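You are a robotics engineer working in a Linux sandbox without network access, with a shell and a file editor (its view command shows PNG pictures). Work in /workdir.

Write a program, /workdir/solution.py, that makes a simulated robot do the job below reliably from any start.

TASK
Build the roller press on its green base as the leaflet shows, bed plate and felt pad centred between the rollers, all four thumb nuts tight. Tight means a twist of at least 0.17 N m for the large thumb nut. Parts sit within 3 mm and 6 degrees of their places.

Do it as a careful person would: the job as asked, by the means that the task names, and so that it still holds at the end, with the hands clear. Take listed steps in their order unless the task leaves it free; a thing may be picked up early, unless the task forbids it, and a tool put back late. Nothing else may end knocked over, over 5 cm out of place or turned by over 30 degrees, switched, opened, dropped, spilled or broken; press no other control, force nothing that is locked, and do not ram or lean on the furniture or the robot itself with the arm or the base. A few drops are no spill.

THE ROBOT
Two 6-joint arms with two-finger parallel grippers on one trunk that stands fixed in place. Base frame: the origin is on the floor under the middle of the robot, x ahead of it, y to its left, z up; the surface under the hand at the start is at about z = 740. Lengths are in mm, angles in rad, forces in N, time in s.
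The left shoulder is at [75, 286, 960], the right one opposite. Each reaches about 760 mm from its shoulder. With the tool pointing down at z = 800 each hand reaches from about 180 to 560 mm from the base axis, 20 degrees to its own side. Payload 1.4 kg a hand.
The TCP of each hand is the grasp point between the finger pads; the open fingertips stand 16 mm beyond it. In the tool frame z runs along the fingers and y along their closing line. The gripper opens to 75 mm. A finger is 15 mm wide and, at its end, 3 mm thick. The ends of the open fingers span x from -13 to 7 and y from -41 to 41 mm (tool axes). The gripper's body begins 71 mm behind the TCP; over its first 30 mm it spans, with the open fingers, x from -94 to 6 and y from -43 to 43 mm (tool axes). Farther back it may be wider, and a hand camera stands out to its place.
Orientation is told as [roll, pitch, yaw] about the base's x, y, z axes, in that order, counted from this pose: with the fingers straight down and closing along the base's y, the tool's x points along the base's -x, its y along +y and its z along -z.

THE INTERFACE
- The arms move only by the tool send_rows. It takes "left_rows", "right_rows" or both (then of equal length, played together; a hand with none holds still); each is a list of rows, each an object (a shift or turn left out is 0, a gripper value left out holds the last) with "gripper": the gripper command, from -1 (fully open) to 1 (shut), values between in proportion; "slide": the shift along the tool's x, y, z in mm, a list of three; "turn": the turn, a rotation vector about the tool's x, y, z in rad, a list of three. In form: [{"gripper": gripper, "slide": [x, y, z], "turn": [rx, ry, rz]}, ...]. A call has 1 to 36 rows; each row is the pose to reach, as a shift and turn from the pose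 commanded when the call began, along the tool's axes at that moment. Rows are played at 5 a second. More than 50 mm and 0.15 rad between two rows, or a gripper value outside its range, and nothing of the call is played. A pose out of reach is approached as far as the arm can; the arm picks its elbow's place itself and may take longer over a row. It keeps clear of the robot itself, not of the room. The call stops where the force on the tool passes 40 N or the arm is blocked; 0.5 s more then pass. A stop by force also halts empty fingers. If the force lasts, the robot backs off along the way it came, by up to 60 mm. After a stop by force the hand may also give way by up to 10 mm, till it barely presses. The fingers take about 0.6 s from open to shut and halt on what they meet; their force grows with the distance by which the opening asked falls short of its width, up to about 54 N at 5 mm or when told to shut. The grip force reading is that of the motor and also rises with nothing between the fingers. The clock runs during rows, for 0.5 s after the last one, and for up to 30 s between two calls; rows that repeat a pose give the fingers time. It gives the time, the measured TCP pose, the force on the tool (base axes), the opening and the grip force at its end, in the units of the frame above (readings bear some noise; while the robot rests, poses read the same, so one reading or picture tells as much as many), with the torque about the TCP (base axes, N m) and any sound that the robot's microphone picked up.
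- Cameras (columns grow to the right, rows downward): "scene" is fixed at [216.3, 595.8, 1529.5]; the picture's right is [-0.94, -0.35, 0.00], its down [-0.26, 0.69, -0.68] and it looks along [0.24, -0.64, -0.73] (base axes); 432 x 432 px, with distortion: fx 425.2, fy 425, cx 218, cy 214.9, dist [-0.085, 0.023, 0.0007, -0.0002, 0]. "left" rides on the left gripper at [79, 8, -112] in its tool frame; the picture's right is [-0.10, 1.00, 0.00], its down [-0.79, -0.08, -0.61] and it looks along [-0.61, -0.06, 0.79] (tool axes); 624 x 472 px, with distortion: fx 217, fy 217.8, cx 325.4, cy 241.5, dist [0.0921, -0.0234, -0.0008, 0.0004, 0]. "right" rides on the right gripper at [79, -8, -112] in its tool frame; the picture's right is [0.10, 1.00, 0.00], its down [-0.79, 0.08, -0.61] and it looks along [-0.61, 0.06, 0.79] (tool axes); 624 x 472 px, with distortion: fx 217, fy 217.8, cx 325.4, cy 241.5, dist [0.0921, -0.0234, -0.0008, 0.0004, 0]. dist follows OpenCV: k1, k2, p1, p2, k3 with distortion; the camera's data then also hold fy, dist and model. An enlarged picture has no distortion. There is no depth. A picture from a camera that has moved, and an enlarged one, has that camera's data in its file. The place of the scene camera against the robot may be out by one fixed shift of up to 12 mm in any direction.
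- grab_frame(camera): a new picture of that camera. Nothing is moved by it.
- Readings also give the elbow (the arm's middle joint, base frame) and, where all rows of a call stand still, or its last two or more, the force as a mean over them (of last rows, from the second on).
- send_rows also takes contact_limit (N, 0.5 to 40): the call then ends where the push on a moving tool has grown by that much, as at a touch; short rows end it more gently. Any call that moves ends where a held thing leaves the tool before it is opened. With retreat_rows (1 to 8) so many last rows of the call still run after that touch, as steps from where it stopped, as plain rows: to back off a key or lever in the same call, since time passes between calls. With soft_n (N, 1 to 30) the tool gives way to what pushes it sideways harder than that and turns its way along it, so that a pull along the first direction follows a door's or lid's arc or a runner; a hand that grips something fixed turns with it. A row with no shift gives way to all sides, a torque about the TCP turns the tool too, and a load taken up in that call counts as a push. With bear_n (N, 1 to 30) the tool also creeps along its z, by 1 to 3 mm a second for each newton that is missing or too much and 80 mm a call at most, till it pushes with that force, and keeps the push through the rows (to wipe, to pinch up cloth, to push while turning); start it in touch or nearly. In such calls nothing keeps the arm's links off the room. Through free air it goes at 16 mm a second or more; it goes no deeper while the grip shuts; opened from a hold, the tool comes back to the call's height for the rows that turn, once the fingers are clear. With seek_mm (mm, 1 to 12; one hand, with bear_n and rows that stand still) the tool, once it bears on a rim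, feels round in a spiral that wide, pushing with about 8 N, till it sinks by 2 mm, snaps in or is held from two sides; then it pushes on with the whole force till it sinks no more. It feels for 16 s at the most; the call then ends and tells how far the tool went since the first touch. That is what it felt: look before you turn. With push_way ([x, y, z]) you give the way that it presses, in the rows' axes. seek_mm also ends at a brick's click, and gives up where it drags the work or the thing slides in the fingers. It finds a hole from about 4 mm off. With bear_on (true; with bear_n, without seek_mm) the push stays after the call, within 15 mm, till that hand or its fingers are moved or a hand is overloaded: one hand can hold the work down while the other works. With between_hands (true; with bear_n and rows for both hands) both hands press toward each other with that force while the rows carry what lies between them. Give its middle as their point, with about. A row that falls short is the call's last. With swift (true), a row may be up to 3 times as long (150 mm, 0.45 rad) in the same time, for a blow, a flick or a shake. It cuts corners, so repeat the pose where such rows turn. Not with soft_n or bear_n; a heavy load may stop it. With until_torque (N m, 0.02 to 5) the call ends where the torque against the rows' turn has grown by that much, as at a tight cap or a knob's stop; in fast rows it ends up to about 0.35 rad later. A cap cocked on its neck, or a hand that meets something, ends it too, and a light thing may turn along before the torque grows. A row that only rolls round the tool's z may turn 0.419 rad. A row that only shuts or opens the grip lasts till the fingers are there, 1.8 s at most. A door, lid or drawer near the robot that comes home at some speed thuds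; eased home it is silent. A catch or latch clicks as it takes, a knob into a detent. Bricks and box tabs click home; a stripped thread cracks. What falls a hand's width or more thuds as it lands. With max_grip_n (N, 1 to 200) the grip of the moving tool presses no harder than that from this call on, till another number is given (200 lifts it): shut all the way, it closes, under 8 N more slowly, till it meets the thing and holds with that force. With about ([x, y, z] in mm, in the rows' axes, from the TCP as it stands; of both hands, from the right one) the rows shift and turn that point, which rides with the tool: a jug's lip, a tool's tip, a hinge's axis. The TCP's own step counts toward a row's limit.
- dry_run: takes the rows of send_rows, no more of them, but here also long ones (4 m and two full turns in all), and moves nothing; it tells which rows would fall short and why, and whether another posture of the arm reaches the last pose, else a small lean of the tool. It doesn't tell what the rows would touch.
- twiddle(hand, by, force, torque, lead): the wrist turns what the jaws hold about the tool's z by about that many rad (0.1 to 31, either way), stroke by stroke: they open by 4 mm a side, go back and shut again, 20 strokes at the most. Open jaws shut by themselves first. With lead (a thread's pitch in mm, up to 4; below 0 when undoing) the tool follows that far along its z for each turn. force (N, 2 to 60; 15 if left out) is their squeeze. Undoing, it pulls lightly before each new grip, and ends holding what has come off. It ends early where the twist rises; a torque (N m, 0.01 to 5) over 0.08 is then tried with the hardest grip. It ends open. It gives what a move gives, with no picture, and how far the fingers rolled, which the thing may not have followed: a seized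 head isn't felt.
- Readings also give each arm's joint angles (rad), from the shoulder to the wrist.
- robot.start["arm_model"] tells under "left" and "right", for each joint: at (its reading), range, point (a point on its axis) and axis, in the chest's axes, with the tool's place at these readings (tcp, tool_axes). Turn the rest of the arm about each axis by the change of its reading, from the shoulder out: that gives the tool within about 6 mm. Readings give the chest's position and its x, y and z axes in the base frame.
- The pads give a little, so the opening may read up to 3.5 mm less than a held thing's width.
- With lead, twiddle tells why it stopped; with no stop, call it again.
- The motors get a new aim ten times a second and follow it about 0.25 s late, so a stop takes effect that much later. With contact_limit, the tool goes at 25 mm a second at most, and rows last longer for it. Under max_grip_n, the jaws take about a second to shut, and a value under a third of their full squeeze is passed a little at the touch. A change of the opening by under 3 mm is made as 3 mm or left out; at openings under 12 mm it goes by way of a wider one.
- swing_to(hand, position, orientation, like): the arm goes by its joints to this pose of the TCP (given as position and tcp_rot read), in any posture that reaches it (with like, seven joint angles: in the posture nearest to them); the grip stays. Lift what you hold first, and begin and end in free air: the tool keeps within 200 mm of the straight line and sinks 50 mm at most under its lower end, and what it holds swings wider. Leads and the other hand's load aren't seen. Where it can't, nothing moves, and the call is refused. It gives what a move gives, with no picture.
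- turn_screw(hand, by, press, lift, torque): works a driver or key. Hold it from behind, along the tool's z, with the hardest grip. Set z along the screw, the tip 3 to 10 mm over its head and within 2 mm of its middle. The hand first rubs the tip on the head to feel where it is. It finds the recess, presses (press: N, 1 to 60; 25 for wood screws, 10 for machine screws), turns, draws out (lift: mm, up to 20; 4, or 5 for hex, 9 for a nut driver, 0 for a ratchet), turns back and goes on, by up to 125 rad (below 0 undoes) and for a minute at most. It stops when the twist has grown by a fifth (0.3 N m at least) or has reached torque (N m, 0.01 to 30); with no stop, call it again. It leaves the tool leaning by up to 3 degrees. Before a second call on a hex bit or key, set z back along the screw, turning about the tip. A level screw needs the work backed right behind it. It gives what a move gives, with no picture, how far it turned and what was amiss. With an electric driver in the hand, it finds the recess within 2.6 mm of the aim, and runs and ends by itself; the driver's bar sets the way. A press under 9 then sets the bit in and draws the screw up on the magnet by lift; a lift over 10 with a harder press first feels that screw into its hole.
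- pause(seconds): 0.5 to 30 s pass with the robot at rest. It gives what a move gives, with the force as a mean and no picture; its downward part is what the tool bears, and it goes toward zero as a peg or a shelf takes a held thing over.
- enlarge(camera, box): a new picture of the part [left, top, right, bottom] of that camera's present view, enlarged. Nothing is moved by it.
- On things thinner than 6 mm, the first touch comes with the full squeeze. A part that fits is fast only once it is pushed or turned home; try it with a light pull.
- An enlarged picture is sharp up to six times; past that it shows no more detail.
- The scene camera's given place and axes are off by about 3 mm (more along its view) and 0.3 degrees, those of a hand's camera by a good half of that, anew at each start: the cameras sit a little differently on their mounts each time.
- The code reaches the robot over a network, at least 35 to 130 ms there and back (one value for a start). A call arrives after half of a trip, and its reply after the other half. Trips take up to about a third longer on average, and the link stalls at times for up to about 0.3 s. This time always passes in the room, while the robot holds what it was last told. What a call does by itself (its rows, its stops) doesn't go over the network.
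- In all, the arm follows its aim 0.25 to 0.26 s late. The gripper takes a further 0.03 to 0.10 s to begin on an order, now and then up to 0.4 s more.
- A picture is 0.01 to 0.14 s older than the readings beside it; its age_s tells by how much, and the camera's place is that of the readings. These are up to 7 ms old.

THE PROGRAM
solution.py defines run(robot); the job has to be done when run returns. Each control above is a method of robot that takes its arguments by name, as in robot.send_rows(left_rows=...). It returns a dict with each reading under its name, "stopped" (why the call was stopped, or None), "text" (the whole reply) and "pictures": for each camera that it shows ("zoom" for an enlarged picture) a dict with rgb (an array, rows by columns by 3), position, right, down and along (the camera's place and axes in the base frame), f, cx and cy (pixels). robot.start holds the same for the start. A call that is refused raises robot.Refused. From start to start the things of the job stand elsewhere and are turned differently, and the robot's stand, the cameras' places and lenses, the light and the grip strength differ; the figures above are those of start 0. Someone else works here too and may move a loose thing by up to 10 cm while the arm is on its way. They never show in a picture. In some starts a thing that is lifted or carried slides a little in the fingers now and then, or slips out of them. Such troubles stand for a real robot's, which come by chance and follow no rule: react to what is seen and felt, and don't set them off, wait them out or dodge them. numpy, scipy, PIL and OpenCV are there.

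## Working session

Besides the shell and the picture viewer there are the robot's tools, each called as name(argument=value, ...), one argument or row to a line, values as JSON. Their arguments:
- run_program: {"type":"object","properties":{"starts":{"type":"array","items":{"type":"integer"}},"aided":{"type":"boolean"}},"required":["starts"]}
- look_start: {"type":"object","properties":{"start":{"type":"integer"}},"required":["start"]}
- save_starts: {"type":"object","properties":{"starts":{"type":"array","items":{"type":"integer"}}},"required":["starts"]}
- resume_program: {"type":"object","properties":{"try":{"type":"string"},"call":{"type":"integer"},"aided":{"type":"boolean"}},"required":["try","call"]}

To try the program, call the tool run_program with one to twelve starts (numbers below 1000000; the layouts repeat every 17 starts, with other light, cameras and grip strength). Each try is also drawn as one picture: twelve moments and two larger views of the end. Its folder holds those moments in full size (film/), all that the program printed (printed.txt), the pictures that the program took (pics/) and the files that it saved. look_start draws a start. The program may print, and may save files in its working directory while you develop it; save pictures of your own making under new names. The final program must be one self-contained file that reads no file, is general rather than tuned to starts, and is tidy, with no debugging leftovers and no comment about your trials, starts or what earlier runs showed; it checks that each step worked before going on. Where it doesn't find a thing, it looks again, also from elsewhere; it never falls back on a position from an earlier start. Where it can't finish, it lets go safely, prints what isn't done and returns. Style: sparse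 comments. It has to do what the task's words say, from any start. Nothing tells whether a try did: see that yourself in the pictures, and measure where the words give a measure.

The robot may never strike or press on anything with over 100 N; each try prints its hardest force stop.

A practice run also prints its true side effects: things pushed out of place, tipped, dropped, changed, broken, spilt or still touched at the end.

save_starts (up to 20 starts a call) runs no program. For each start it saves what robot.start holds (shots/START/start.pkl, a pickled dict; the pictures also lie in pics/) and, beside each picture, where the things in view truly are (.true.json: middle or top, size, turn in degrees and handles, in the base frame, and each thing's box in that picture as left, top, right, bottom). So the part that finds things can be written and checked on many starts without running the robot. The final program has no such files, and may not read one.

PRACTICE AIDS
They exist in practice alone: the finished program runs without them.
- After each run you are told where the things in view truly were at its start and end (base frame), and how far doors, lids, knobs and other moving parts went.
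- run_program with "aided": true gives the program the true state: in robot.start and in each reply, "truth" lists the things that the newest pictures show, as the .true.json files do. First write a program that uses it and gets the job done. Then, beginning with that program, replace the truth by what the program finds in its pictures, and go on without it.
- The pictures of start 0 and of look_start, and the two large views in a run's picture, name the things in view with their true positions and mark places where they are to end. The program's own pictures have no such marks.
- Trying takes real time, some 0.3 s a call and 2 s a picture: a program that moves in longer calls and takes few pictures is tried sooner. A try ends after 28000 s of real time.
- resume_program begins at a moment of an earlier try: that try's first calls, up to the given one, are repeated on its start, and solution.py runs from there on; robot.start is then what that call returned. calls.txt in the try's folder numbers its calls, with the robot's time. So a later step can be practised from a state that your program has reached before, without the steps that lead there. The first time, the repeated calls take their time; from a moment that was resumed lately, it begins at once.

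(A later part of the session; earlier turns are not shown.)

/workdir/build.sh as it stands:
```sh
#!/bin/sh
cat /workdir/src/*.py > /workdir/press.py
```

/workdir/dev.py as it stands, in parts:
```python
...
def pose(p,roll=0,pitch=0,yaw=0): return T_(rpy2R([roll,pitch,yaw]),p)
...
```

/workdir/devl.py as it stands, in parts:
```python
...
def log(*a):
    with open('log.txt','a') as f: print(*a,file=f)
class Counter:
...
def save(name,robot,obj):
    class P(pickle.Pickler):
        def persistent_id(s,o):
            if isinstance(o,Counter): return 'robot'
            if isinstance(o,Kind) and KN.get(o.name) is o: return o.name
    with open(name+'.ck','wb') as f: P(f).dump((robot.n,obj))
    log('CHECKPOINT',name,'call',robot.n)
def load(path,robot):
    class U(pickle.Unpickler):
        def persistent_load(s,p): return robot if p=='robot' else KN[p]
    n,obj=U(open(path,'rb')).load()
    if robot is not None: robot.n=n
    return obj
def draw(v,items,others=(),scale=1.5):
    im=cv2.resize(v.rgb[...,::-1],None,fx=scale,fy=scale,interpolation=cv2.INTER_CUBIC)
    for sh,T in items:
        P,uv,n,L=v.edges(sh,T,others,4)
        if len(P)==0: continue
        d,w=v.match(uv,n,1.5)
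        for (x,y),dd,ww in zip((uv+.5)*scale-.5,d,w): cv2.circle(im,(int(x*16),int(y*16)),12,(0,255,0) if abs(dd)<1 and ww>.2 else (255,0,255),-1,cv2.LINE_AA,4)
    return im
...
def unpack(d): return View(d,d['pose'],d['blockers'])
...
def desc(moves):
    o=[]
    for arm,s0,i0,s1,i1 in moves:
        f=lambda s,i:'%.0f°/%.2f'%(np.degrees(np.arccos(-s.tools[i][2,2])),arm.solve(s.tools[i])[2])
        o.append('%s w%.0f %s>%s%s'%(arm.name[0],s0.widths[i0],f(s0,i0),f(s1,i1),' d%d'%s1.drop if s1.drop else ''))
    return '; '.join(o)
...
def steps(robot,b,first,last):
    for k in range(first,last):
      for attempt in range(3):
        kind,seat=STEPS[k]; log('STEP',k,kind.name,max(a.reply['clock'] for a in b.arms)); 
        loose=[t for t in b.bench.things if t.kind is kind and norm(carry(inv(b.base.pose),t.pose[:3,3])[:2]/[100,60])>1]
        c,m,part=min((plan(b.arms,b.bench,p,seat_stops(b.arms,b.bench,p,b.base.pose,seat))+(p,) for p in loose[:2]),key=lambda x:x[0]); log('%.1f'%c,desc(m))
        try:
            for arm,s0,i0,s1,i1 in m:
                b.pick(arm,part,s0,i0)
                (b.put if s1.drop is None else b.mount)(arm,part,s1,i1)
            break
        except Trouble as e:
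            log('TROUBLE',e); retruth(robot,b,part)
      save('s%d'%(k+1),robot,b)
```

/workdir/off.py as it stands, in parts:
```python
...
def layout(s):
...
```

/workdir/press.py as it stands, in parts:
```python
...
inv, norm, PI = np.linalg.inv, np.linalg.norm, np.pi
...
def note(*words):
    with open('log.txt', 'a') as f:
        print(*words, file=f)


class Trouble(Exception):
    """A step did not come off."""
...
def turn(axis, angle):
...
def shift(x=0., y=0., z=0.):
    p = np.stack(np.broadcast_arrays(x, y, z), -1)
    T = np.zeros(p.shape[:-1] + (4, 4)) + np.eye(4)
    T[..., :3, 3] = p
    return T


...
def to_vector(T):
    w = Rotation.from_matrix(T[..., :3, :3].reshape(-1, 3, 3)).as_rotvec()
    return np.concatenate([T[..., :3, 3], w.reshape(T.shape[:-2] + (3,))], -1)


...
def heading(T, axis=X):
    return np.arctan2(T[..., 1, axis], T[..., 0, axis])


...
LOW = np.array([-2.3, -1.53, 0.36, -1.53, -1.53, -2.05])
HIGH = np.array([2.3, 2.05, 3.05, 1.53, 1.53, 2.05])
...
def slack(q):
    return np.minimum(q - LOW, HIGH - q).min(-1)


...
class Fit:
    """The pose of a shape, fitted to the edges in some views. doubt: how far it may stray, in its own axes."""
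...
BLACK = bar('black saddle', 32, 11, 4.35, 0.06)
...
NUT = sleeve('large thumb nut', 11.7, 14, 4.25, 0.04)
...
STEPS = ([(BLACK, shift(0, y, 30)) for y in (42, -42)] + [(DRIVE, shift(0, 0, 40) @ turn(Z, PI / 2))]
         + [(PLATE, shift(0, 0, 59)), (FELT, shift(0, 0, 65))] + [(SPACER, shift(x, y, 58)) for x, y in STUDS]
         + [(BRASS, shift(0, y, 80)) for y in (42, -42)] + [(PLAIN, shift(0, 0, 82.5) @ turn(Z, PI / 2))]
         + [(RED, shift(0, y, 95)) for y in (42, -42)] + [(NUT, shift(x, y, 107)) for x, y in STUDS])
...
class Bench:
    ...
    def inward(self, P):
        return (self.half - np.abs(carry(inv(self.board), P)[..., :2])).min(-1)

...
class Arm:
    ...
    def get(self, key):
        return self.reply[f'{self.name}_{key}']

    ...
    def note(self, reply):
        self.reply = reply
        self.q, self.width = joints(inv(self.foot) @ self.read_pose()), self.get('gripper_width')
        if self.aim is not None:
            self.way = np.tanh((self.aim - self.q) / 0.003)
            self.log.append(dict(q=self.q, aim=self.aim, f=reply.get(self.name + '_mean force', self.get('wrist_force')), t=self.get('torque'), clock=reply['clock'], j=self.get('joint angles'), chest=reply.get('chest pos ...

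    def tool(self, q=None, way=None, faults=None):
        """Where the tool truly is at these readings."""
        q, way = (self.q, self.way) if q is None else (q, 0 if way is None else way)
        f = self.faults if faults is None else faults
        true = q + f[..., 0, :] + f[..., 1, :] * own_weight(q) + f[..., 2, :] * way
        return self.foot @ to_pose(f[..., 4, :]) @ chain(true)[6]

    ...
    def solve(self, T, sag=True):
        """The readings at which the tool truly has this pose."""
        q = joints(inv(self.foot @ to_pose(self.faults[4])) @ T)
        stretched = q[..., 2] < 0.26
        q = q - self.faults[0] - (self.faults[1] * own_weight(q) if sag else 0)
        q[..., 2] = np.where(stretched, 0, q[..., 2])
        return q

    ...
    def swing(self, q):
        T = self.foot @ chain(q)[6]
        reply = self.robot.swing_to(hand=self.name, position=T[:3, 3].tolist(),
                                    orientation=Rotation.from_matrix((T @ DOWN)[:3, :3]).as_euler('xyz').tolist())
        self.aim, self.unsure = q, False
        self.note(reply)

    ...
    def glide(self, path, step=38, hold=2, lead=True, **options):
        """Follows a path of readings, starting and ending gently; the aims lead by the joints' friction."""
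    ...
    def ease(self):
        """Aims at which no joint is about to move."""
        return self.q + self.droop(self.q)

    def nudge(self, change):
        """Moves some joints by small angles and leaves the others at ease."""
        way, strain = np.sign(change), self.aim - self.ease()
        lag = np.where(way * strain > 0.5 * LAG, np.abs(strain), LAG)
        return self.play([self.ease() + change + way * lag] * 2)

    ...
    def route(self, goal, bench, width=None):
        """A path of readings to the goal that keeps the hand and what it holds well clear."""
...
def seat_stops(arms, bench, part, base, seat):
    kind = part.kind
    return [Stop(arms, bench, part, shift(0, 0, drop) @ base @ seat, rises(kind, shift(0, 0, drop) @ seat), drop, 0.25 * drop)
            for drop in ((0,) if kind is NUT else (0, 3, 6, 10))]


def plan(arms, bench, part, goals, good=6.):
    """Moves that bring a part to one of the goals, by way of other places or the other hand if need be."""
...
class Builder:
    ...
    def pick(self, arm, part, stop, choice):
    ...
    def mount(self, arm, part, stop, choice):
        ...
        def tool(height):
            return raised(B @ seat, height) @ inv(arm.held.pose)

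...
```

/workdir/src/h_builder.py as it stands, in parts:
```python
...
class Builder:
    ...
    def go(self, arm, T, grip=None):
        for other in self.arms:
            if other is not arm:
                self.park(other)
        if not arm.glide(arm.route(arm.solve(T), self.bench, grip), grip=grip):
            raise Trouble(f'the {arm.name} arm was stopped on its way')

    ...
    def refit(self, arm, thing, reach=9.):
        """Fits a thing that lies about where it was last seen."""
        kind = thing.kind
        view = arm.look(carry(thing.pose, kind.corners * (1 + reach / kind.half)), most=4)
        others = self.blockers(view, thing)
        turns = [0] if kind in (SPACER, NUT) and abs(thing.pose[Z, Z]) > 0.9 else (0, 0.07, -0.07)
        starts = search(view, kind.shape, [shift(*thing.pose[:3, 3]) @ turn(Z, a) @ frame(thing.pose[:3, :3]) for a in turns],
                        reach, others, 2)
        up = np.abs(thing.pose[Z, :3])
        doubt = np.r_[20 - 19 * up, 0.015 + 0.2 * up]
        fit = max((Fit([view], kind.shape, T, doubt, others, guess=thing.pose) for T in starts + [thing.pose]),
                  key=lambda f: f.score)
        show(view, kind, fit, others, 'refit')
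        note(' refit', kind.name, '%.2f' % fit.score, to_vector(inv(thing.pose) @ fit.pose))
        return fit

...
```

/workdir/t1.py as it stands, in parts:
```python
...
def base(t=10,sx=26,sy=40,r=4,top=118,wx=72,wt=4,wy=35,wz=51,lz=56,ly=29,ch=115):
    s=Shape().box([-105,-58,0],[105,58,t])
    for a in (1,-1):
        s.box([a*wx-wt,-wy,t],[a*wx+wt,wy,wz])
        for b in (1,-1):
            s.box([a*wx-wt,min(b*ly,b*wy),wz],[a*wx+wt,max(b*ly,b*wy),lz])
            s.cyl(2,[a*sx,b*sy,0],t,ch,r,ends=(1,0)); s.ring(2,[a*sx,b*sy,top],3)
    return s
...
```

View /workdir/tmp/m.png

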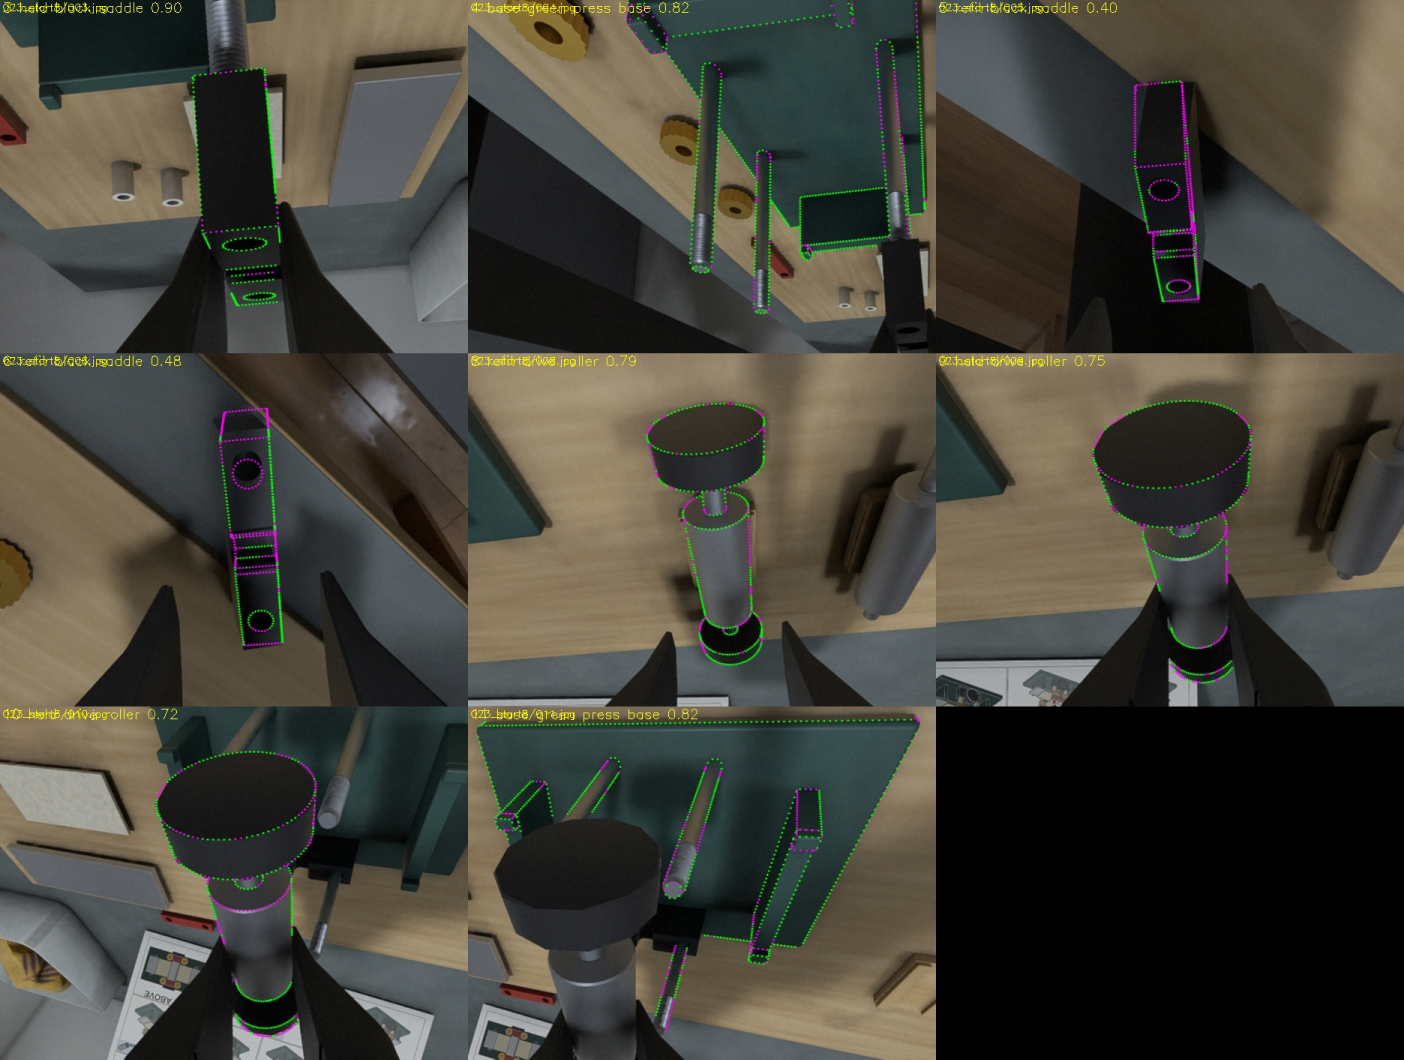

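```bash
cd /workdir; python3 - <<'E'
s=open('src/h_builder.py').read()
s=s.replace('''        doubt = np.r_[20 - 19 * up, 0.015 + 0.2 * up]
        fit = max((Fit([view], kind.shape, T, doubt, others, guess=thing.pose) for T in starts + [thing.pose]),
                  key=lambda f: f.score)
''','''        leans = abs(self.bench.inward(thing.pose[:3, 3])) < kind.radius
        doubt = np.r_[20 - 19 * up + 3 * leans, 0.015 + 0.2 * np.maximum(up, leans)]
        fit = max((Fit([view], kind.shape, T, doubt, others, (12, 8, 5, 3, 2, 1.5, 1.2), thing.pose) for T in starts + [thing.pose]),
                  key=lambda f: f.score)
''')
open('src/h_builder.py','w').write(s)
E
cat > solution.py <<'E'
import sys; sys.path.insert(0,'/workdir')
from devl import *
def run(robot):
    robot=Counter(robot); b=load('/workdir/runs/023_start8/s1.ck',robot)
    for t in b.bench.things:
        if t.kind is BLACK and t.pose[0,3]<300: t.pose=shift(*t.pose[:3,3])@turn(Y,-.2)@turn(Z,heading(t.pose))
    steps(robot,b,1,9)
E
./build.sh
```

```text
(no output)
```

resume_program(
  try="023_start8",
  call=93,
  aided=true,
)

```text
start 8: the program crashed; ended at 187 s after 11 calls; force stops 0; side effects: rp low0 is still touched; picture: runs/024_start8/film.png
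truly, at the start (base frame, mm): green press base middle [455.0, 40.0, 808.0], turned -90.0 degrees; black saddle middle [230.0, 185.0, 761.0], turned 47.0 degrees; brass saddle middle [269.0, 322.0, 759.0], turned 58.0 degrees; red bar middle [295.0, -140.0, 754.0], turned -90.0 degrees; black saddle middle [434.0, 428.0, 765.0], turned 69.0 degrees; brass saddle middle [347.0, 330.0, 759.0], turned -90.0 degrees; red bar middle [585.0, -124.0, 745.0], turned 90.0 degrees; drive roller middle [470.0, 226.0, 773.0], turned -90.0 degrees; press bed plate middle [520.0, -225.0, 761.0], turned -90.0 degrees; hard felt pad middle [428.0, -200.0, 759.0], turned -90.0 degrees; plain steel roller middle [470.0, 319.0, 773.0], turned -90.0 degrees; white spacer middle [431.0, -328.0, 761.0], turned -172.0 degrees; white spacer middle [397.0, -341.0, 761.0], turned -10.0 degrees; white spacer middle [376.0, -258.0, 761.0], turned -87.0 degrees; white spacer middle [345.0, -239.0, 761.0], turned -45.0 degrees; large thumb nut middle [305.0, 127.0, 756.0], turned -90.0 degrees
truly, at the end (base frame, mm): green press base middle [391.0, 29.0, 808.0], turned -89.0 degrees; black saddle middle [236.0, 445.0, 981.0], turned 31.0 degrees; brass saddle middle [268.0, 322.0, 759.0], turned 58.0 degrees; red bar middle [294.0, -140.0, 754.0], turned -90.0 degrees; black saddle middle [434.0, 30.0, 779.0], turned -89.0 degrees; brass saddle middle [346.0, 330.0, 759.0], turned -90.0 degrees; red bar middle [585.0, -124.0, 745.0], turned 90.0 degrees; drive roller middle [469.0, 226.0, 773.0], turned -90.0 degrees; press bed plate middle [519.0, -225.0, 761.0], turned -90.0 degrees; hard felt pad middle [427.0, -200.0, 759.0], turned -90.0 degrees; plain steel roller middle [469.0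, 319.0, 773.0], turned -90.0 degrees; white spacer middle [430.0, -328.0, 761.0], turned -172.0 degrees; white spacer middle [396.0, -341.0, 761.0], turned -10.0 degrees; white spacer middle [375.0, -258.0, 761.0], turned -87.0 degrees; white spacer middle [344.0, -239.0, 761.0], turned -45.0 degrees; large thumb nut middle [304.0, 127.0, 756.0], turned -90.0 degrees
Traceback (most recent call last):
  File "solution.py", line 7, in run
    steps(robot,b,1,9)
    ~~~~~^^^^^^^^^^^^^
  File "/workdir/devl.py", line 120, in steps
    c,m,part=min((plan(b.arms,b.bench,p,seat_stops(b.arms,b.bench,p,b.base.pose,seat))+(p,) for p in loose[:2]),key=lambda x:x[0]); log('%.1f'%c,desc(m))
             ~~~^^^^^^^^^^^^^^^^^^^^^^^^^^^^^^^^^^^^^^^^^^^^^^^^^^^^^^^^^^^^^^^^^^^^^^^^^^^^^^^^^^^^^^^^^^^^^^^^^^^^^^^^^^^^^^^^^^
ValueError: min() iterable argument is empty
```

```bash
cd /workdir; ./lg | grep -v "align \| step"
```

```text
STEP 1 black saddle 170.3
4.8 l w14 11°/2.65>0°/1.30 d3
 refit black saddle 0.92 [-2.001 0.851 1.042 0.002 0.014 -0.014]
 gripped 13.3 50.8 [-1.206 -1.277 -0.55 0.007 -0.012 -0.]
 lifted [1. -15. -14. 14. 2. 0.] [-0.76, -0.75, -3.1]
 held black saddle 0.82 [-0.48 0.224 -0.083 0.023 0.005 0.002] 13.3
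TROUBLE no free way for the left arm
RETRUTH [443.365 12.584 779.124]
STEP 1 black saddle 187.0
```

```bash
cd /workdir; python3 - <<'E'
s=open('src/h_builder.py').read()
s=s.replace("arm.route(arm.solve(T), self.bench, grip)","arm.route(np.clip(arm.solve(T), LOW + 0.04, HIGH - 0.04), self.bench, grip)")
open('src/h_builder.py','w').write(s)
s=open('devl.py').read()
s=s.replace("log('TROUBLE',e); retruth","log('TROUBLE',e)\n            if 'free way' in str(e): save('fail',robot,b); raise\n            retruth")
open('devl.py','w').write(s)
E
./build.sh
```

```text
(no output)
```

resume_program(
  try="023_start8",
  call=93,
  aided=true,
)

```text
start 8: the program ran to its end; ended at 560 s after 269 calls; force stops 0; side effects: none; picture: runs/025_start8/film.png
truly, at the start (base frame, mm): green press base middle [455.0, 40.0, 808.0], turned -90.0 degrees; black saddle middle [230.0, 185.0, 761.0], turned 47.0 degrees; brass saddle middle [269.0, 322.0, 759.0], turned 58.0 degrees; red bar middle [295.0, -140.0, 754.0], turned -90.0 degrees; black saddle middle [434.0, 428.0, 765.0], turned 69.0 degrees; brass saddle middle [347.0, 330.0, 759.0], turned -90.0 degrees; red bar middle [585.0, -124.0, 745.0], turned 90.0 degrees; drive roller middle [470.0, 226.0, 773.0], turned -90.0 degrees; press bed plate middle [520.0, -225.0, 761.0], turned -90.0 degrees; hard felt pad middle [428.0, -200.0, 759.0], turned -90.0 degrees; plain steel roller middle [470.0, 319.0, 773.0], turned -90.0 degrees; white spacer middle [431.0, -328.0, 761.0], turned -172.0 degrees; white spacer middle [397.0, -341.0, 761.0], turned -10.0 degrees; white spacer middle [376.0, -258.0, 761.0], turned -87.0 degrees; white spacer middle [345.0, -239.0, 761.0], turned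 -45.0 degrees; large thumb nut middle [305.0, 127.0, 756.0], turned -90.0 degrees
truly, at the end (base frame, mm): green press base middle [391.0, 29.0, 808.0], turned -89.0 degrees; black saddle middle [349.0, 28.0, 779.0], turned -89.0 degrees; brass saddle middle [268.0, 322.0, 759.0], turned 58.0 degrees; red bar middle [294.0, -140.0, 754.0], turned -90.0 degrees; black saddle middle [433.0, 29.0, 779.0], turned -90.0 degrees; brass saddle middle [346.0, 330.0, 759.0], turned -90.0 degrees; red bar middle [585.0, -124.0, 745.0], turned 90.0 degrees; drive roller middle [389.0, 28.0, 789.0], turned -90.0 degrees; press bed plate middle [401.0, 27.0, 812.0], turned -90.0 degrees; hard felt pad middle [401.0, 40.0, 818.0], turned -91.0 degrees; plain steel roller middle [469.0, 319.0, 773.0], turned -90.0 degrees; white spacer middle [481.0, 3.0, 756.0], turned -75.0 degrees; white spacer middle [526.0, 75.0, 756.0], turned 100.0 degrees; white spacer middle [402.0, -26.0, 770.0], turned 84.0 degrees; white spacer middle [419.0, 74.0, 770.0], turned -180.0 degrees; large thumb nut middle [304.0, 127.0, 756.0], turned -90.0 degrees
STOPPED stopped in row 5 (left hand): the held thing left the tool; the commanded pose is now the measured one False
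```

```bash
cd /workdir; ./lg | grep -v "align \| step"
```

```text
STEP 1 black saddle 170.3
4.8 l w14 11°/2.65>0°/1.30 d3
 refit black saddle 0.91 [-1.979 0.632 1.201 0.001 0.016 -0.014]
 gripped 13.3 49.7 [-0.842 -0.389 -0.455 0.007 -0.005 -0.008]
 lifted [2. -15. -11. 11. -1. 3.] [-0.81, -1.15, -3.35]
 held black saddle 0.78 [0.43 -0.199 -0.396 -0.01 -0.007 -0.002] 13.3
TROUBLE the left arm was stopped on its way
RETRUTH [292.241 171.367 764.864]
STEP 1 black saddle 188.6
2.2 l w14 10°/2.33>10°/1.57
 refit black saddle 0.96 [-0.204 0.514 -0.26 0.001 -0.003 -0.01]
 gripped 13.3 49.6 [0.953 0.674 1.309 -0.002 0.006 -0.002]
 lifted [1. -15. -13. 10. 1. 3.] [-0.59, -0.44, -3.11]
 held black saddle 0.92 [-0.78 -0.177 0.199 -0.011 -0.004 -0.002] 13.3
 held black saddle 0.90 [-0.023 -0.029 0.01 0. 0.001 -0.002] 13.3
 base 0.74 [1.487 -0.312 -0.125 -0.002 0.003 -0.001]
 TRUTH aligned [0.3 -41. 138.] 0.0 1
 TRUTH aligned [-0.2 43. 30.] 0.0 0
 entered -4.74371247271506 [-1.754 -0.584 99.656 -0.011 0.005 -0.008]
 seated -0.4331365408883805 [-0.635 -0.827 -0.433 0.001 0.021 -0.003] [1. 9. 30. -32. 2. -7.]
 TRUTH released [-0.8 -43. 30.] 0.0 0
 TRUTH released [-0.2 43. 30.] 0.0 0
CHECKPOINT s2 call 127
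STEP 2 drive roller 219.5
2.0 l w30 20°/1.70>28°/1.89
 refit drive roller 0.80 [-0.75 -0.928 -1.652 0. -0.007 -0.004]
 gripped 29.4 50.0 [1.209 1.15 0.949 -0.007 0.005 -0.001]
 lifted [1. -30. -15. 7. -0. -1.] [-0.43, 0.14, -6.27]
 held drive roller 0.71 [0.169 -0.431 -0.293 0. -0.006 -0.001] 29.4
 held drive roller 0.75 [-0.09 0.169 0.234 -0. -0.002 0.003] 29.4
 base 0.82 [1.544 -0.023 0.462 0.003 -0.001 0.]
 TRUTH aligned [0. 0. 65.] 0.0 24
 entered -4.881411709964439 [-2.878 -3.674 14.752 0.017 0.014 0.006]
 seated 0.19656798377595663 [-1.524 0.863 0.523 0.007 0.007 0.003] [3. 21. 18. -28. 14. 1.]
 TRUTH released [-0. -2. 40.] 0.0 9
CHECKPOINT s3 call 153
STEP 3 press bed plate 254.9
3.6 r w56 50°/1.20>50°/2.01
 refit press bed plate 0.91 [2.074 0.929 -0.855 0.002 -0.004 -0.004]
 gripped 55.5 49.6 [-0.425 -11.631 -10.2 0.002 0.006 -0.017]
 lifted [3. -52. 46. -15. 1. -1.] [0.2, 0.03, -4.36]
 held press bed plate 0.39 [0.087 0.58 2.16 0. 0.017 0.009] 55.5
 held press bed plate 0.76 [-4.243 0.412 2.042 0. 0.013 0.011] 55.5
 base 0.77 [0.512 1.312 0.239 0.003 -0.001 -0.]
 TRUTH aligned [9.1 3.8 70.] 0.0 1
 seated 4.99049160302647 [-3.753 -10.406 4.99 -0.023 -0.005 0.001] [20. 17. 39. -30. 19. 37.]
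 TRUTH released [6.2 9.9 63.] 0.0 7
CHECKPOINT s4 call 187
STEP 4 hard felt pad 300.2
7.5 r w54 20°/1.82>20°/1.12 d10
 refit hard felt pad 0.95 [-2.103 -1.018 -0.941 -0.002 0.002 -0.006]
 gripped 53.6 11.1 [9.635 -2.691 -6.115 -0.031 0.005 0.017]
 lifted [10. -43. 10. 4. -2. -3.] [-0.56, 0.26, -2.69]
 held hard felt pad 0.90 [1.246 0.562 0.032 -0.014 0.008 -0.007] 53.3
 held hard felt pad 0.81 [-1.714 -0.081 0.648 -0.014 -0.004 -0.004] 53.3
 base 0.80 [0.371 1.224 0.459 0.002 0.001 -0.]
 TRUTH aligned [-5.9 4.1 85.] 1.0 6
 seated 9.845411191703334 [5.094 -8.943 9.845 -0.009 -0.032 0.002] [12. -31. 37. 4. 31. 19.]
 TRUTH released [-5.9 6.1 68.] 1.0 7
CHECKPOINT s5 call 220
STEP 5 white spacer 342.7
2.6 r w15 20°/2.08>20°/1.40
 refit white spacer 0.86 [1.701 -1.756 0.489 -0.005 0.006 0.101]
 gripped 12.7 49.3 [-15.703 -0.941 -2.045 -0.003 -0.004 0.01]
 lifted [4. -43. 18. 6. 0. 1.] [-0.26, 1.01, -2.76]
 held white spacer 0.43 [5.728 -0.202 3.088 -0.009 -0.034 0.] 12.7
 held white spacer 0.41 [5.598 -0.189 3.058 -0.007 -0.017 0.] 12.7
 base 0.51 [-0.476 1.059 -0.021 0.004 0.002 -0.005]
 TRUTH aligned [27.9 52.5 148.] -49.0 2
 entered -13.40080445163423 [0.302 -14.213 58.999 0.024 0.069 0.032]
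 seated 4.165825940718541 [13.748 -10.881 4.166 -0.013 -0.033 -0.014] [23. 16. 32. 1. -6. 24.]
CHECKPOINT s6 call 251
STEP 6 white spacer 391.1
2.9 r w15 30°/2.44>30°/1.33
 refit white spacer 0.92 [0.322 -1.918 0.479 -0.002 -0.001 -0.134]
 gripped 13.3 49.6 [-12.836 -5.689 3.102 0.019 0.016 0.005]
 lifted [2. -36. 11. 13. -0. 2.] [0.15, 0.67, -2.8]
 held white spacer 0.67 [5.397 -0.03 3.923 0.006 -0.148 -0.] 13.3
 held white spacer 0.51 [0.252 -0.032 -0.156 -0.001 -0.006 0.] 13.3
 base 0.53 [0.373 0.815 0.445 -0. 0.001 0.001]
 TRUTH aligned [-28.2 45.5 135.] 185.0 6
 entered 0.6483681147874165 [8.109 -1.102 73.048 0.009 -0.023 1.426]
 seated 6.388385962367735 [18.478 -2.226 6.388 0.008 -0.043 -0.018] [21. 9. 51. 0. -8. 17.]
CHECKPOINT s7 call 283
STEP 7 white spacer 445.1
2.6 r w15 20°/2.16>20°/1.72
 refit white spacer 0.87 [3.025 0.016 0.464 0.009 0.003 0.123]
 gripped 12.7 49.4 [-8.97 1.963 1.426 0.025 0.009 0.007]
 lifted [8. -42. 11. 11. 0. -4.] [-0.13, 1.08, -2.29]
 held white spacer 0.87 [2.891 0.104 0.823 0.006 -0.012 -0.] 12.7
 held white spacer 0.88 [0.55 0.075 -0.533 0.002 0.004 0.] 12.7
 base 0.64 [0.422 1.394 0.55 0.007 0.001 -0.001]
 TRUTH aligned [28.3 -40.5 135.] 75.0 2
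 entered -0.9942749507592623 [6.435 -5.587 71.406 0.01 0.052 0.119]
 seated 7.793509731008072 [20.635 -6.005 7.794 -0.018 -0.06 -0.019] [22. 19. 40. -5. -39. 24.]
 TRUTH released [55.2 10. 21.] 173.0 90
CHECKPOINT s8 call 314
STEP 8 white spacer 490.2
2.5 r w15 10°/2.00>10°/1.36
 refit white spacer 0.94 [-1.796 -1.257 -0.181 -0.003 0.003 -0.082]
 gripped 0.0 38.5 [-16.16 7.309 -8.88 -0.018 -0.017 0.005]
TROUBLE the fingers missed the white spacer
RETRUTH [311.37 -222.646 761.888]
STEP 8 white spacer 514.3
2.5 r w15 10°/2.40>10°/1.36
 refit white spacer 0.86 [0.755 1.253 -0.342 -0.002 -0.003 0.004]
 gripped 13.9 49.5 [-3.012 8.554 -3.618 0.019 -0.004 -0.012]
 lifted [9. -38. 12. 8. 0. 3.] [-0.12, 1.08, -2.79]
 held white spacer 0.93 [-3.503 0.135 -0.984 -0.001 -0.001 0.] 13.9
 held white spacer 0.81 [-0.53 0.056 1.729 -0.003 0.017 0.] 13.9
 base 0.62 [-0.418 1.174 0.636 0.004 0.004 -0.002]
 TRUTH aligned [55.2 10. 21.] 173.0 90
 TRUTH aligned [-25.7 -37.6 134.] -75.0 3
 entered -2.319750950642998 [13.085 1.677 -70.08 -0.014 -0.03 -0.021]
 seated -1.034987442999821 [13.603 -1.646 1.035 0.006 0.012 0.009] [26. 12. 17. 1. 1. 25.]
 TRUTH released [55.2 10. 21.] 173.0 90
 TRUTH released [-44.5 28.8 21.] -91.0 90
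CHECKPOINT s9 call 362
```

```bash
cd /workdir; python3 - <<'E'
s=open('src/h_builder.py').read()
s=s.replace('''        if not arm.glide(arm.route(np.clip(arm.solve(T), LOW + 0.04, HIGH - 0.04), self.bench, grip), grip=grip):
            raise Trouble(f'the {arm.name} arm was stopped on its way')
''','''        goal = np.clip(arm.solve(T), LOW + 0.04, HIGH - 0.04)
        if arm.unsure:
            arm.swing(arm.ease())
        if not arm.glide(arm.route(goal, self.bench, grip), grip=grip):
            raise Trouble(f'the {arm.name} arm was stopped on its way')
        note(' went', ((arm.aim - arm.ease()) * 1000).round(), ((arm.q - goal) * 1000).round())
''')
open('src/h_builder.py','w').write(s)
E
cat > solution.py <<'E'
import sys; sys.path.insert(0,'/workdir')
from devl import *
def run(robot):
    robot=Counter(robot); b=load('/workdir/runs/025_start8/s3.ck',robot)
    for a in b.arms:
        log(a.unsure,a.q,a.aim); a.swing(a.ease()); log(a.q,a.reply['clock'])
    steps(robot,b,3,7)
E
./build.sh
```

```text
(no output)
```

resume_program(
  try="025_start8",
  call=153,
  aided=true,
)

```text
start 8: the program ran to its end; ended at 388 s after 88 calls; force stops 0; side effects: none; picture: runs/026_start8/film.png
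truly, at the start (base frame, mm): green press base middle [455.0, 40.0, 808.0], turned -90.0 degrees; black saddle middle [230.0, 185.0, 761.0], turned 47.0 degrees; brass saddle middle [269.0, 322.0, 759.0], turned 58.0 degrees; red bar middle [295.0, -140.0, 754.0], turned -90.0 degrees; black saddle middle [434.0, 428.0, 765.0], turned 69.0 degrees; brass saddle middle [347.0, 330.0, 759.0], turned -90.0 degrees; red bar middle [585.0, -124.0, 745.0], turned 90.0 degrees; drive roller middle [470.0, 226.0, 773.0], turned -90.0 degrees; press bed plate middle [520.0, -225.0, 761.0], turned -90.0 degrees; hard felt pad middle [428.0, -200.0, 759.0], turned -90.0 degrees; plain steel roller middle [470.0, 319.0, 773.0], turned -90.0 degrees; white spacer middle [431.0, -328.0, 761.0], turned -172.0 degrees; white spacer middle [397.0, -341.0, 761.0], turned -10.0 degrees; white spacer middle [376.0, -258.0, 761.0], turned -87.0 degrees; white spacer middle [345.0, -239.0, 761.0], turned -45.0 degrees; large thumb nut middle [305.0, 127.0, 756.0], turned -90.0 degrees
truly, at the end (base frame, mm): green press base middle [350.0, 2.0, 808.0], turned -47.0 degrees; black saddle middle [360.0, 15.0, 770.0], turned -48.0 degrees; red bar middle [294.0, -140.0, 754.0], turned -90.0 degrees; black saddle middle [380.0, 31.0, 779.0], turned -47.0 degrees; brass saddle middle [346.0, 330.0, 759.0], turned -90.0 degrees; red bar middle [585.0, -124.0, 745.0], turned 90.0 degrees; drive roller middle [469.0, 226.0, 773.0], turned -90.0 degrees; press bed plate middle [407.0, 53.0, 810.0], turned -83.0 degrees; hard felt pad middle [427.0, -200.0, 759.0], turned -90.0 degrees; plain steel roller middle [469.0, 319.0, 773.0], turned -90.0 degrees; white spacer middle [469.0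, 34.0, 761.0], turned 43.0 degrees; white spacer middle [435.0, 55.0, 761.0], turned 18.0 degrees; white spacer middle [375.0, -258.0, 761.0], turned -87.0 degrees; white spacer middle [344.0, -239.0, 761.0], turned -45.0 degrees; large thumb nut middle [223.0, -6.0, 752.0], turned 90.0 degrees; large thumb nut middle [272.0, -17.0, 756.0], turned -105.0 degrees
```

```bash
cd /workdir; ./lg
```

```text
False [-0.577 0.401 1.673 0.669 0.04 -0.644] [-0.578 0.378 1.657 0.681 0.029 -0.638]
[-0.566 0.431 1.66 0.712 0.047 -0.602] 250.2
False [-0.56 -0.177 1.847 1.155 -0.053 -0.04] [-0.563 -0.191 1.861 1.169 -0.066 -0.053]
[-0.561 -0.178 1.848 1.156 -0.057 -0.047] 251.0
STEP 3 press bed plate 251.0
3.6 r w56 50°/1.20>50°/2.01
 went [4. 23. -12. 8. -14. -14.] [1. -3. -3. 4. 1. 4.]
 refit press bed plate 0.93 [2.688 1.597 -0.378 0.003 -0.005 -0.001]
 align [1.3 0.9 2.4 2.8 1.8 2.7] 1.3 [4. 23. -2. 5. -14. -1.]
 align [-3.4 1.9 -1.3 5.3 18. 2.6] 2.3 [-1. 26. -19. 6. -1. -10.]
 step [0. 0. 11.1 0. -7.9 4.3]
 align [-0.2 0.7 0.9 -0.4 10.8 2.5] 0.9 [-1. 1. 11. 3. -17. 14.]
 gripped 55.8 49.9 [1.681 0.535 0.648 0.008 -0.002 -0.005]
 lifted [-0. -24. -19. 18. 1. -1.] [-0.33, 0.09, -4.33]
 held press bed plate 0.82 [0.825 -0.057 1.064 0.014 0.004 0.002] 55.8
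 went [9. -24. 29. -20. 21. 15.] [-4. 4. -14. 8. -8. -5.]
 held press bed plate 0.82 [-0.125 0.111 -0.114 -0.003 0. 0.002] 55.8
 base 0.10 [1.688 -2.704 1.558 0.001 0.001 0.016]
 align [-5. 0.2 -5.1 -8.5 16.2 1.8] 6.5 [7. 22. 24. -9. 18. 10.]
 step [0. 12.5 0. 11.8 -14. 0.]
 align [-0.5 0.5 0.8 -10.1 -9.2 -3.7] 1.0 [3. 21. -2. 18. -12. 1.]
 align [-14.7 -20.5 -57.8 -141.2 81.7 -36.2] 74.8 [11. 88. 49. 42. 113. -9.]
 step [0. 70.8 0. 132.2 80.8 -56.]
 align [-14.5 -19.9 -55.4 -134. 35.8 -50.4] 72.6 [8. 127. 58. 84. 220. -43.]
 step [0. 38.4 102.3 -43.8 83.5 -9.4]
 align [-14.7 -20.1 -51.2 -177.1 88. -58.8] 72.5 [6. 166. 86. 88. 324. -55.]
 step [0. 50.6 0. 147.4 87. -35.1]
 align [-21.7 -26.9 -49.7 -161.3 71.2 -76.3] 93.6 [-2. 173. 87. 153. 412. -67.]
 step [0. -12.2 128.8 0. 110.5 13.4]
 align [-18.8 -15.9 -54.5 -84.8 171.7 10.2] 72.5 [-32. 97. 68. 123. 351. -30.]
 step [0. 79.8 0. 106.4 32.7 -19.6]
 align [-17.6 -16.4 -46.5 -36.4 115.3 11.5] 68.2 [-9. 146. 68. 115. 365. -48.]
 step [-27.2 89.1 0. 76.5 -40.1 -37.2]
 align [-12.9 -18.4 -54.1 -192.5 5.7 -77.4] 68.5 [27. 144. 73. 131. 204. -35.]
 TRUTH aligned [6.1 69.6 129.] -38.0 12
 seated 67.7448694902276 [22.525 -14.747 67.745 -0.089 -0.166 0.046] [13. 102. 53. 44. 133. -9.]
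CHECKPOINT s4 call 181
STEP 4 hard felt pad 291.5
7.5 r w54 20°/1.82>20°/1.12 d10
 went [-8. 18. -10. 6. 8. -13.] [3. 2. -5. 6. 5. 3.]
 refit hard felt pad 0.95 [0.912 0.422 -0.916 -0.002 -0.002 -0.001]
 align [-0.1 -1.9 -0.3 0.8 3.2 -5.6] 1.3 [-3. 19. 15. -10. -14. 0.]
 align [-0.5 -1.6 -0.2 0.3 5.7 -4.5] 0.9 [-6. 20. 12. -6. -1. 0.]
 gripped 64.8 0.0 [-0.921 -0.265 0.225 0.002 0. -0.005]
TROUBLE the fingers missed the hard felt pad
RETRUTH [314.836 -185.395 759.785]
STEP 4 hard felt pad 307.2
7.5 r w54 20°/2.25>20°/1.12 d10
 went [7. 9. 18. -13. -9. -10.] [-2. 11. -3. 1. -4. -0.]
 refit hard felt pad 0.18 [12.748 7.073 0.085 0.001 -0. -0.089]
TROUBLE the hard felt pad is not where it was
RETRUTH [314.836 -185.395 759.785]
STEP 4 hard felt pad 315.4
7.5 r w54 20°/2.25>20°/1.12 d10
 went [4. 17. 6. -1. -11. -15.] [1. 3. 9. -11. -2. 5.]
 refit hard felt pad 0.16 [12.079 4.887 0.103 -0. -0. -0.007]
TROUBLE the hard felt pad is not where it was
RETRUTH [314.836 -185.395 759.785]
CHECKPOINT s5 call 198
STEP 5 white spacer 323.6
2.6 r w15 20°/2.08>20°/1.40
 went [8. 18. 8. -10. 9. 13.] [-3. 2. 7. -2. 5. -3.]
 refit white spacer 0.94 [1.244 0.107 0.13 -0.005 0.003 0.]
 align [1.1 1.7 0.3 -1. -1.5 6.2] 1.4 [6. 20. 11. -11. 0. 8.]
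 align [0.6 1.6 0.6 -0.7 0.6 6.2] 1.0 [6. 19. 11. -8. 0. -11.]
 gripped 13.3 50.0 [1.03 -1.259 0.677 0.002 0.002 0.004]
 lifted [1. -24. -15. 16. 1. 1.] [0.23, 0.08, -2.93]
 held white spacer 0.85 [-1.491 0.106 0.382 0.001 0.005 0.] 13.3
 went [9. 25. -25. 21. 11. 11.] [-4. -5. 10. -9. 3. -1.]
 held white spacer 0.82 [0.425 -0.018 -0.329 -0.005 -0.002 0.] 13.3
 base 0.04 [-1.092 -0.28 0.335 -0. -0.001 0.]
 align [-2.6 1.4 -0.5 1.2 4.4 4.7] 7.3 [7. 19. 12. -7. -10. 9.]
 step [0. 0. 0. 0. -32.4 -76.1]
 align [0.5 -0.4 0.1 -0.7 -9.6 -72.8] 1.7 [2. 0. 2. -1. -8. -13.]
 step [0. 0. 0. 0. 0. -10.7]
 align [0.3 0.7 0.2 1.3 -11.1 -84.2] 2.0 [2. 0. -0. -0. 2. -11.]
 step [0. 0. 0. 0. 10.6 48.1]
 align [0.7 -1. 0.2 -0.7 -7.1 -43.7] 3.2 [-1. -0. 0. -0. 8. 13.]
 step [0. 0. 0. 0. 6.5 0.]
 align [-0.2 0. 0. -0.9 -4.6 -40.7] 0.6 [0. 1. -2. 3. 13. 1.]
 TRUTH aligned [55.9 61.4 134.] -87.0 0
 entered -0.6126853268490038 [-0.266 -0.679 71.787 -0.002 0.012 0.038]
 seated 2.710211497397225 [3.147 -1.1 2.71 0.001 -0.012 -0.002] [5. 24. 14. -5. 9. 11.]
CHECKPOINT s6 call 219
STEP 6 white spacer 354.8
2.9 r w15 30°/2.44>30°/1.43
 went [-10. -19. 16. -16. -8. -12.] [5. -1. -1. 4. -5. 2.]
 refit white spacer 0.93 [0.916 0.625 0.062 -0.003 0. -0.028]
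 align [1.1 1.3 1.8 4.2 -7. 2.4] 1.3 [3. 12. 15. -12. 8. 11.]
 align [1.6 -0.1 1.5 1. -5.7 -1.8] 1.5 [-3. 15. 12. -12. -13. 2.]
 step [0. 0. 0. -9.5 0. 0.]
 align [1.4 0.9 1.3 2.1 -3.3 1.4] 1.4 [-0. 1. 0. -18. -2. 0.]
 gripped 13.9 50.3 [1.172 -1.654 0.774 0.003 -0. 0.003]
 lifted [-1. -16. -11. 8. 1. 1.] [0.1, 0.33, -2.86]
 held white spacer 0.88 [-0.397 0.026 0.336 -0.001 0.007 -0.] 13.9
 went [2. 15. -4. 9. 6. 7.] [3. 5. -11. 3. 7. 3.]
 held white spacer 0.85 [0.164 0.148 -0.097 0.004 0.001 0.] 13.9
 base 0.03 [0.854 -0.885 -0.694 0. 0. -0.]
 align [-0.5 -1.7 -3.8 -9.8 1.8 -4.2] 5.2 [-3. 23. 17. -11. -9. -6.]
 step [0. 8.9 0. 0. 0. -21.4]
 align [0.4 -0.4 1.1 4.9 -4.6 -19.6] 1.6 [-2. 22. 1. -1. 0. -11.]
 step [0. 0. 0. 0. 0. -8.1]
 align [-1.2 1.7 0.8 11.7 -2.4 -25.2] 5.3 [1. 1. 1. -1. -1. -8.]
 step [0. 0. 0. 0. -8. 10.8]
 align [1.1 -0.7 1.9 1.3 -11.6 -25.5] 3.6 [-0. 0. -2. 1. -9. 11.]
 step [0. 0. 0. 0. 12. 20.7]
 align [0. -0.2 1.1 -2. -6.7 -3.7] 1.0 [-0. 1. 0. -1. 12. 12.]
 entered -8.005321273172555 [-0.996 -1.267 64.395 -0.006 0.022 0.001]
 seated 2.92871910898063 [1.603 -0.448 2.929 -0.001 -0.008 -0.002] [3. 23. 16. -11. 8. 10.]
CHECKPOINT s7 call 241
```

```bash
cd /workdir; cat > t5.py <<'E'
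from off import *
arms,bench=layout(8); L=arms[0]
for tilt in (0,0.05,.1):
 print('tilt',tilt)
 for r in (300,340,380,400,420,440,460,480,500):
  o=[]
  for z in (876,858):
    yaw=np.radians(np.arange(-180,180,5)); T=shift(60+r,300,z)@turn(Y,-tilt)@turn(Z,yaw)@DOWN
    q=L.solve(T); ok=slack(q)>0.02
    o.append(''.join('#' if k else '.' for k in ok[::2])+' %.2f'%q[36,2])
  print(r,*o)
E
python3 t5.py; python3 -c "
import pickle
s=pickle.load(open('/workdir/shots/8/start.pkl','rb')); print(s['arm_model']['left']['range'])"
```

```text
tilt 0
300 ......#########################..... 1.84 ......#########################..... 1.88
340 ......#########################..... 1.63 ......#########################..... 1.67
380 ......#########################..... 1.39 ......#########################..... 1.43
400 ......#########################..... 1.25 ......#########################..... 1.29
420 ......#########################..... 1.08 ......#########################..... 1.14
440 ......#########################..... 0.88 ......#########################..... 0.95
460 ......#########################..... 0.58 ......#########################..... 0.69
480 ......#######...........#######..... 0.00 ......#########.......#########..... 0.00
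500 ......####.................####..... 0.00 ......#####...............#####..... 0.00
tilt 0.05
300 ......#########################..... 1.89 ......#########################..... 1.93
340 ......#########################..... 1.69 ......#########################..... 1.73
380 ......#########################..... 1.46 ......#########################..... 1.50
400 ......#########################..... 1.33 ......#########################..... 1.37
420 ......#########################..... 1.18 ......#########################..... 1.23
440 ......#########################..... 1.00 ......#########################..... 1.06
460 ......#########################..... 0.78 ......#########################..... 0.85
480 ......###########...###########..... 0.00 ......#########################..... 0.51
500 ......######.............######..... 0.00 ......#######...........#######..... 0.00
tilt 0.1
300 ......#########################..... 1.94 ......#########################..... 1.99
340 ......#########################..... 1.75 ......#########################..... 1.79
380 ......#########################..... 1.53 ......#########################..... 1.57
400 ......#########################..... 1.41 ......#########################..... 1.45
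420 ......#########################..... 1.27 ......#########################..... 1.32
440 ......#########################..... 1.11 ......#########################..... 1.16
460 ......#########################..... 0.92 ......#########################..... 0.98
480 ......#########################..... 0.65 ......#########################..... 0.74
500 ......########.........########..... 0.00 ......##########.....##########..... 0.00
[[-2.58309, 3.01942], [-1.53589, 2.05949], [0.0, 0.0], [0.03491, 3.05433], [-1.53589, 1.53589], [0.03491, 3.10669], [-2.05949, 2.05949]]
```

```bash
cd /workdir; cat > solution.py <<'E'
import sys; sys.path.insert(0,'/workdir')
from devl import *
def nuts(robot):
    robot.grab_frame(camera='left'); return [(t['centre'],t['yaw'],t['tilt']) for t in robot.truth if 'nut' in t['name'] and t['centre'][2]>770]+[(t['centre'],t['yaw']) for t in robot.truth if 'base' in t['name']]
def run(robot):
    robot=Counter(robot); b=load('/workdir/runs/021_start8/s0.ck',robot); L,R=b.arms
    part=[t for t in b.bench.things if t.kind is NUT][0]
    NUT.risks=NUT.risks+100*(np.abs(NUT.grasps[:,2,2])<.999)+100*(np.abs(NUT.grasps[:,0,3])>1)
    seat=min((s for k,s in STEPS if k is NUT),key=lambda s:norm((b.base.pose@s)[:2,3]-[60,300]))
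    c,m=plan(b.arms,b.bench,part,seat_stops(b.arms,b.bench,part,b.base.pose,seat)); log(c,desc(m))
    arm,s0,i0,s1,i1=m[0]; b.pick(arm,part,s0,i0); b.mount(arm,part,s1,i1)
    def st(tag): log(tag,arm.reply['clock'],to_vector(inv(b.base.pose@seat)@arm.tool()@arm.held.pose)[:3],((arm.aim-arm.ease())*1000).round(),arm.q,arm.width,arm.get('torque'),nuts(robot))
    st('in')
    arm.nudge(np.array([0,.015,0,0,0,0])); st('pressed')
    save('nut',robot,b)
    for by in (3,6,20):
        r=robot.twiddle(hand='left',by=by,lead=1.25); arm.note(r); log(r['text']); st('tw')
E
./build.sh
```

```text
(no output)
```

resume_program(
  try="021_start8",
  call=73,
  aided=true,
)

```text
start 8: the program crashed; ended at 152 s after 3 calls; force stops 0; side effects: none; picture: runs/027_start8/film.png
truly, at the start (base frame, mm): green press base middle [455.0, 40.0, 808.0], turned -90.0 degrees; black saddle middle [230.0, 185.0, 761.0], turned 47.0 degrees; brass saddle middle [269.0, 322.0, 759.0], turned 58.0 degrees; red bar middle [295.0, -140.0, 754.0], turned -90.0 degrees; black saddle middle [434.0, 428.0, 765.0], turned 69.0 degrees; brass saddle middle [347.0, 330.0, 759.0], turned -90.0 degrees; red bar middle [585.0, -124.0, 745.0], turned 90.0 degrees; drive roller middle [470.0, 226.0, 773.0], turned -90.0 degrees; press bed plate middle [520.0, -225.0, 761.0], turned -90.0 degrees; hard felt pad middle [428.0, -200.0, 759.0], turned -90.0 degrees; plain steel roller middle [470.0, 319.0, 773.0], turned -90.0 degrees; white spacer middle [431.0, -328.0, 761.0], turned -172.0 degrees; white spacer middle [397.0, -341.0, 761.0], turned -10.0 degrees; white spacer middle [376.0, -258.0, 761.0], turned -87.0 degrees; white spacer middle [345.0, -239.0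, 761.0], turned -45.0 degrees; large thumb nut middle [305.0, 127.0, 756.0], turned -90.0 degrees
truly, at the end (base frame, mm): green press base middle [391.0, 29.0, 808.0], turned -89.0 degrees; black saddle middle [229.0, 185.0, 761.0], turned 47.0 degrees; brass saddle middle [268.0, 322.0, 759.0], turned 58.0 degrees; red bar middle [294.0, -140.0, 754.0], turned -90.0 degrees; black saddle middle [434.0, 428.0, 765.0], turned 68.0 degrees; brass saddle middle [346.0, 330.0, 759.0], turned -90.0 degrees; red bar middle [585.0, -124.0, 745.0], turned 90.0 degrees; drive roller middle [469.0, 226.0, 773.0], turned -90.0 degrees; press bed plate middle [519.0, -225.0, 761.0], turned -90.0 degrees; hard felt pad middle [427.0, -200.0, 759.0], turned -90.0 degrees; plain steel roller middle [469.0, 319.0, 773.0], turned -90.0 degrees; white spacer middle [430.0, -328.0, 761.0], turned -172.0 degrees; white spacer middle [396.0, -341.0, 761.0], turned -10.0 degrees; white spacer middle [375.0, -258.0, 761.0], turned -87.0 degrees; white spacer middle [344.0, -239.0, 761.0], turned -45.0 degrees; large thumb nut middle [304.0, 127.0, 756.0], turned -90.0 degrees
Traceback (most recent call last):
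  File "solution.py", line 11, in run
    arm,s0,i0,s1,i1=m[0]; b.pick(arm,part,s0,i0); b.mount(arm,part,s1,i1)
                          ~~~~~~^^^^^^^^^^^^^^^^
  File "/workdir/press.py", line 1114, in pick
    raise Trouble(f'the {kind.name} is not where it was')
press.Trouble: the large thumb nut is not where it was
```

```bash
cd /workdir; ./lg | grep -v "^right\|^chest\|elbow\|^left_[pjwtg]\|^truth" | cut -c1-400
```

```text
0.7307859552550666 r w23 0°/1.16>0°/1.20
 went [-4. 16. 18. -5. 14. -7.] [-1. 4. -3. -7. -0. -3.]
 refit large thumb nut 0.45 [1.293 -0.332 -0.039 0. -0.002 -0.022]
```

```bash
cd /workdir; python3 - <<'E'
from devl import *
d,name,T,others,tag=pickle.load(open('runs/027_start8/dbg/001.pkl','rb')); v=unpack(d)
im=draw(v,[(NUT.shape,T)],others,1.6); cv2.imwrite('tmp/m.png',np.hstack([cv2.resize(v.rgb[...,::-1],None,fx=1.6,fy=1.6)[100:650,200:800],im[100:650,200:800]]))
E
```

```text
(no output)
```

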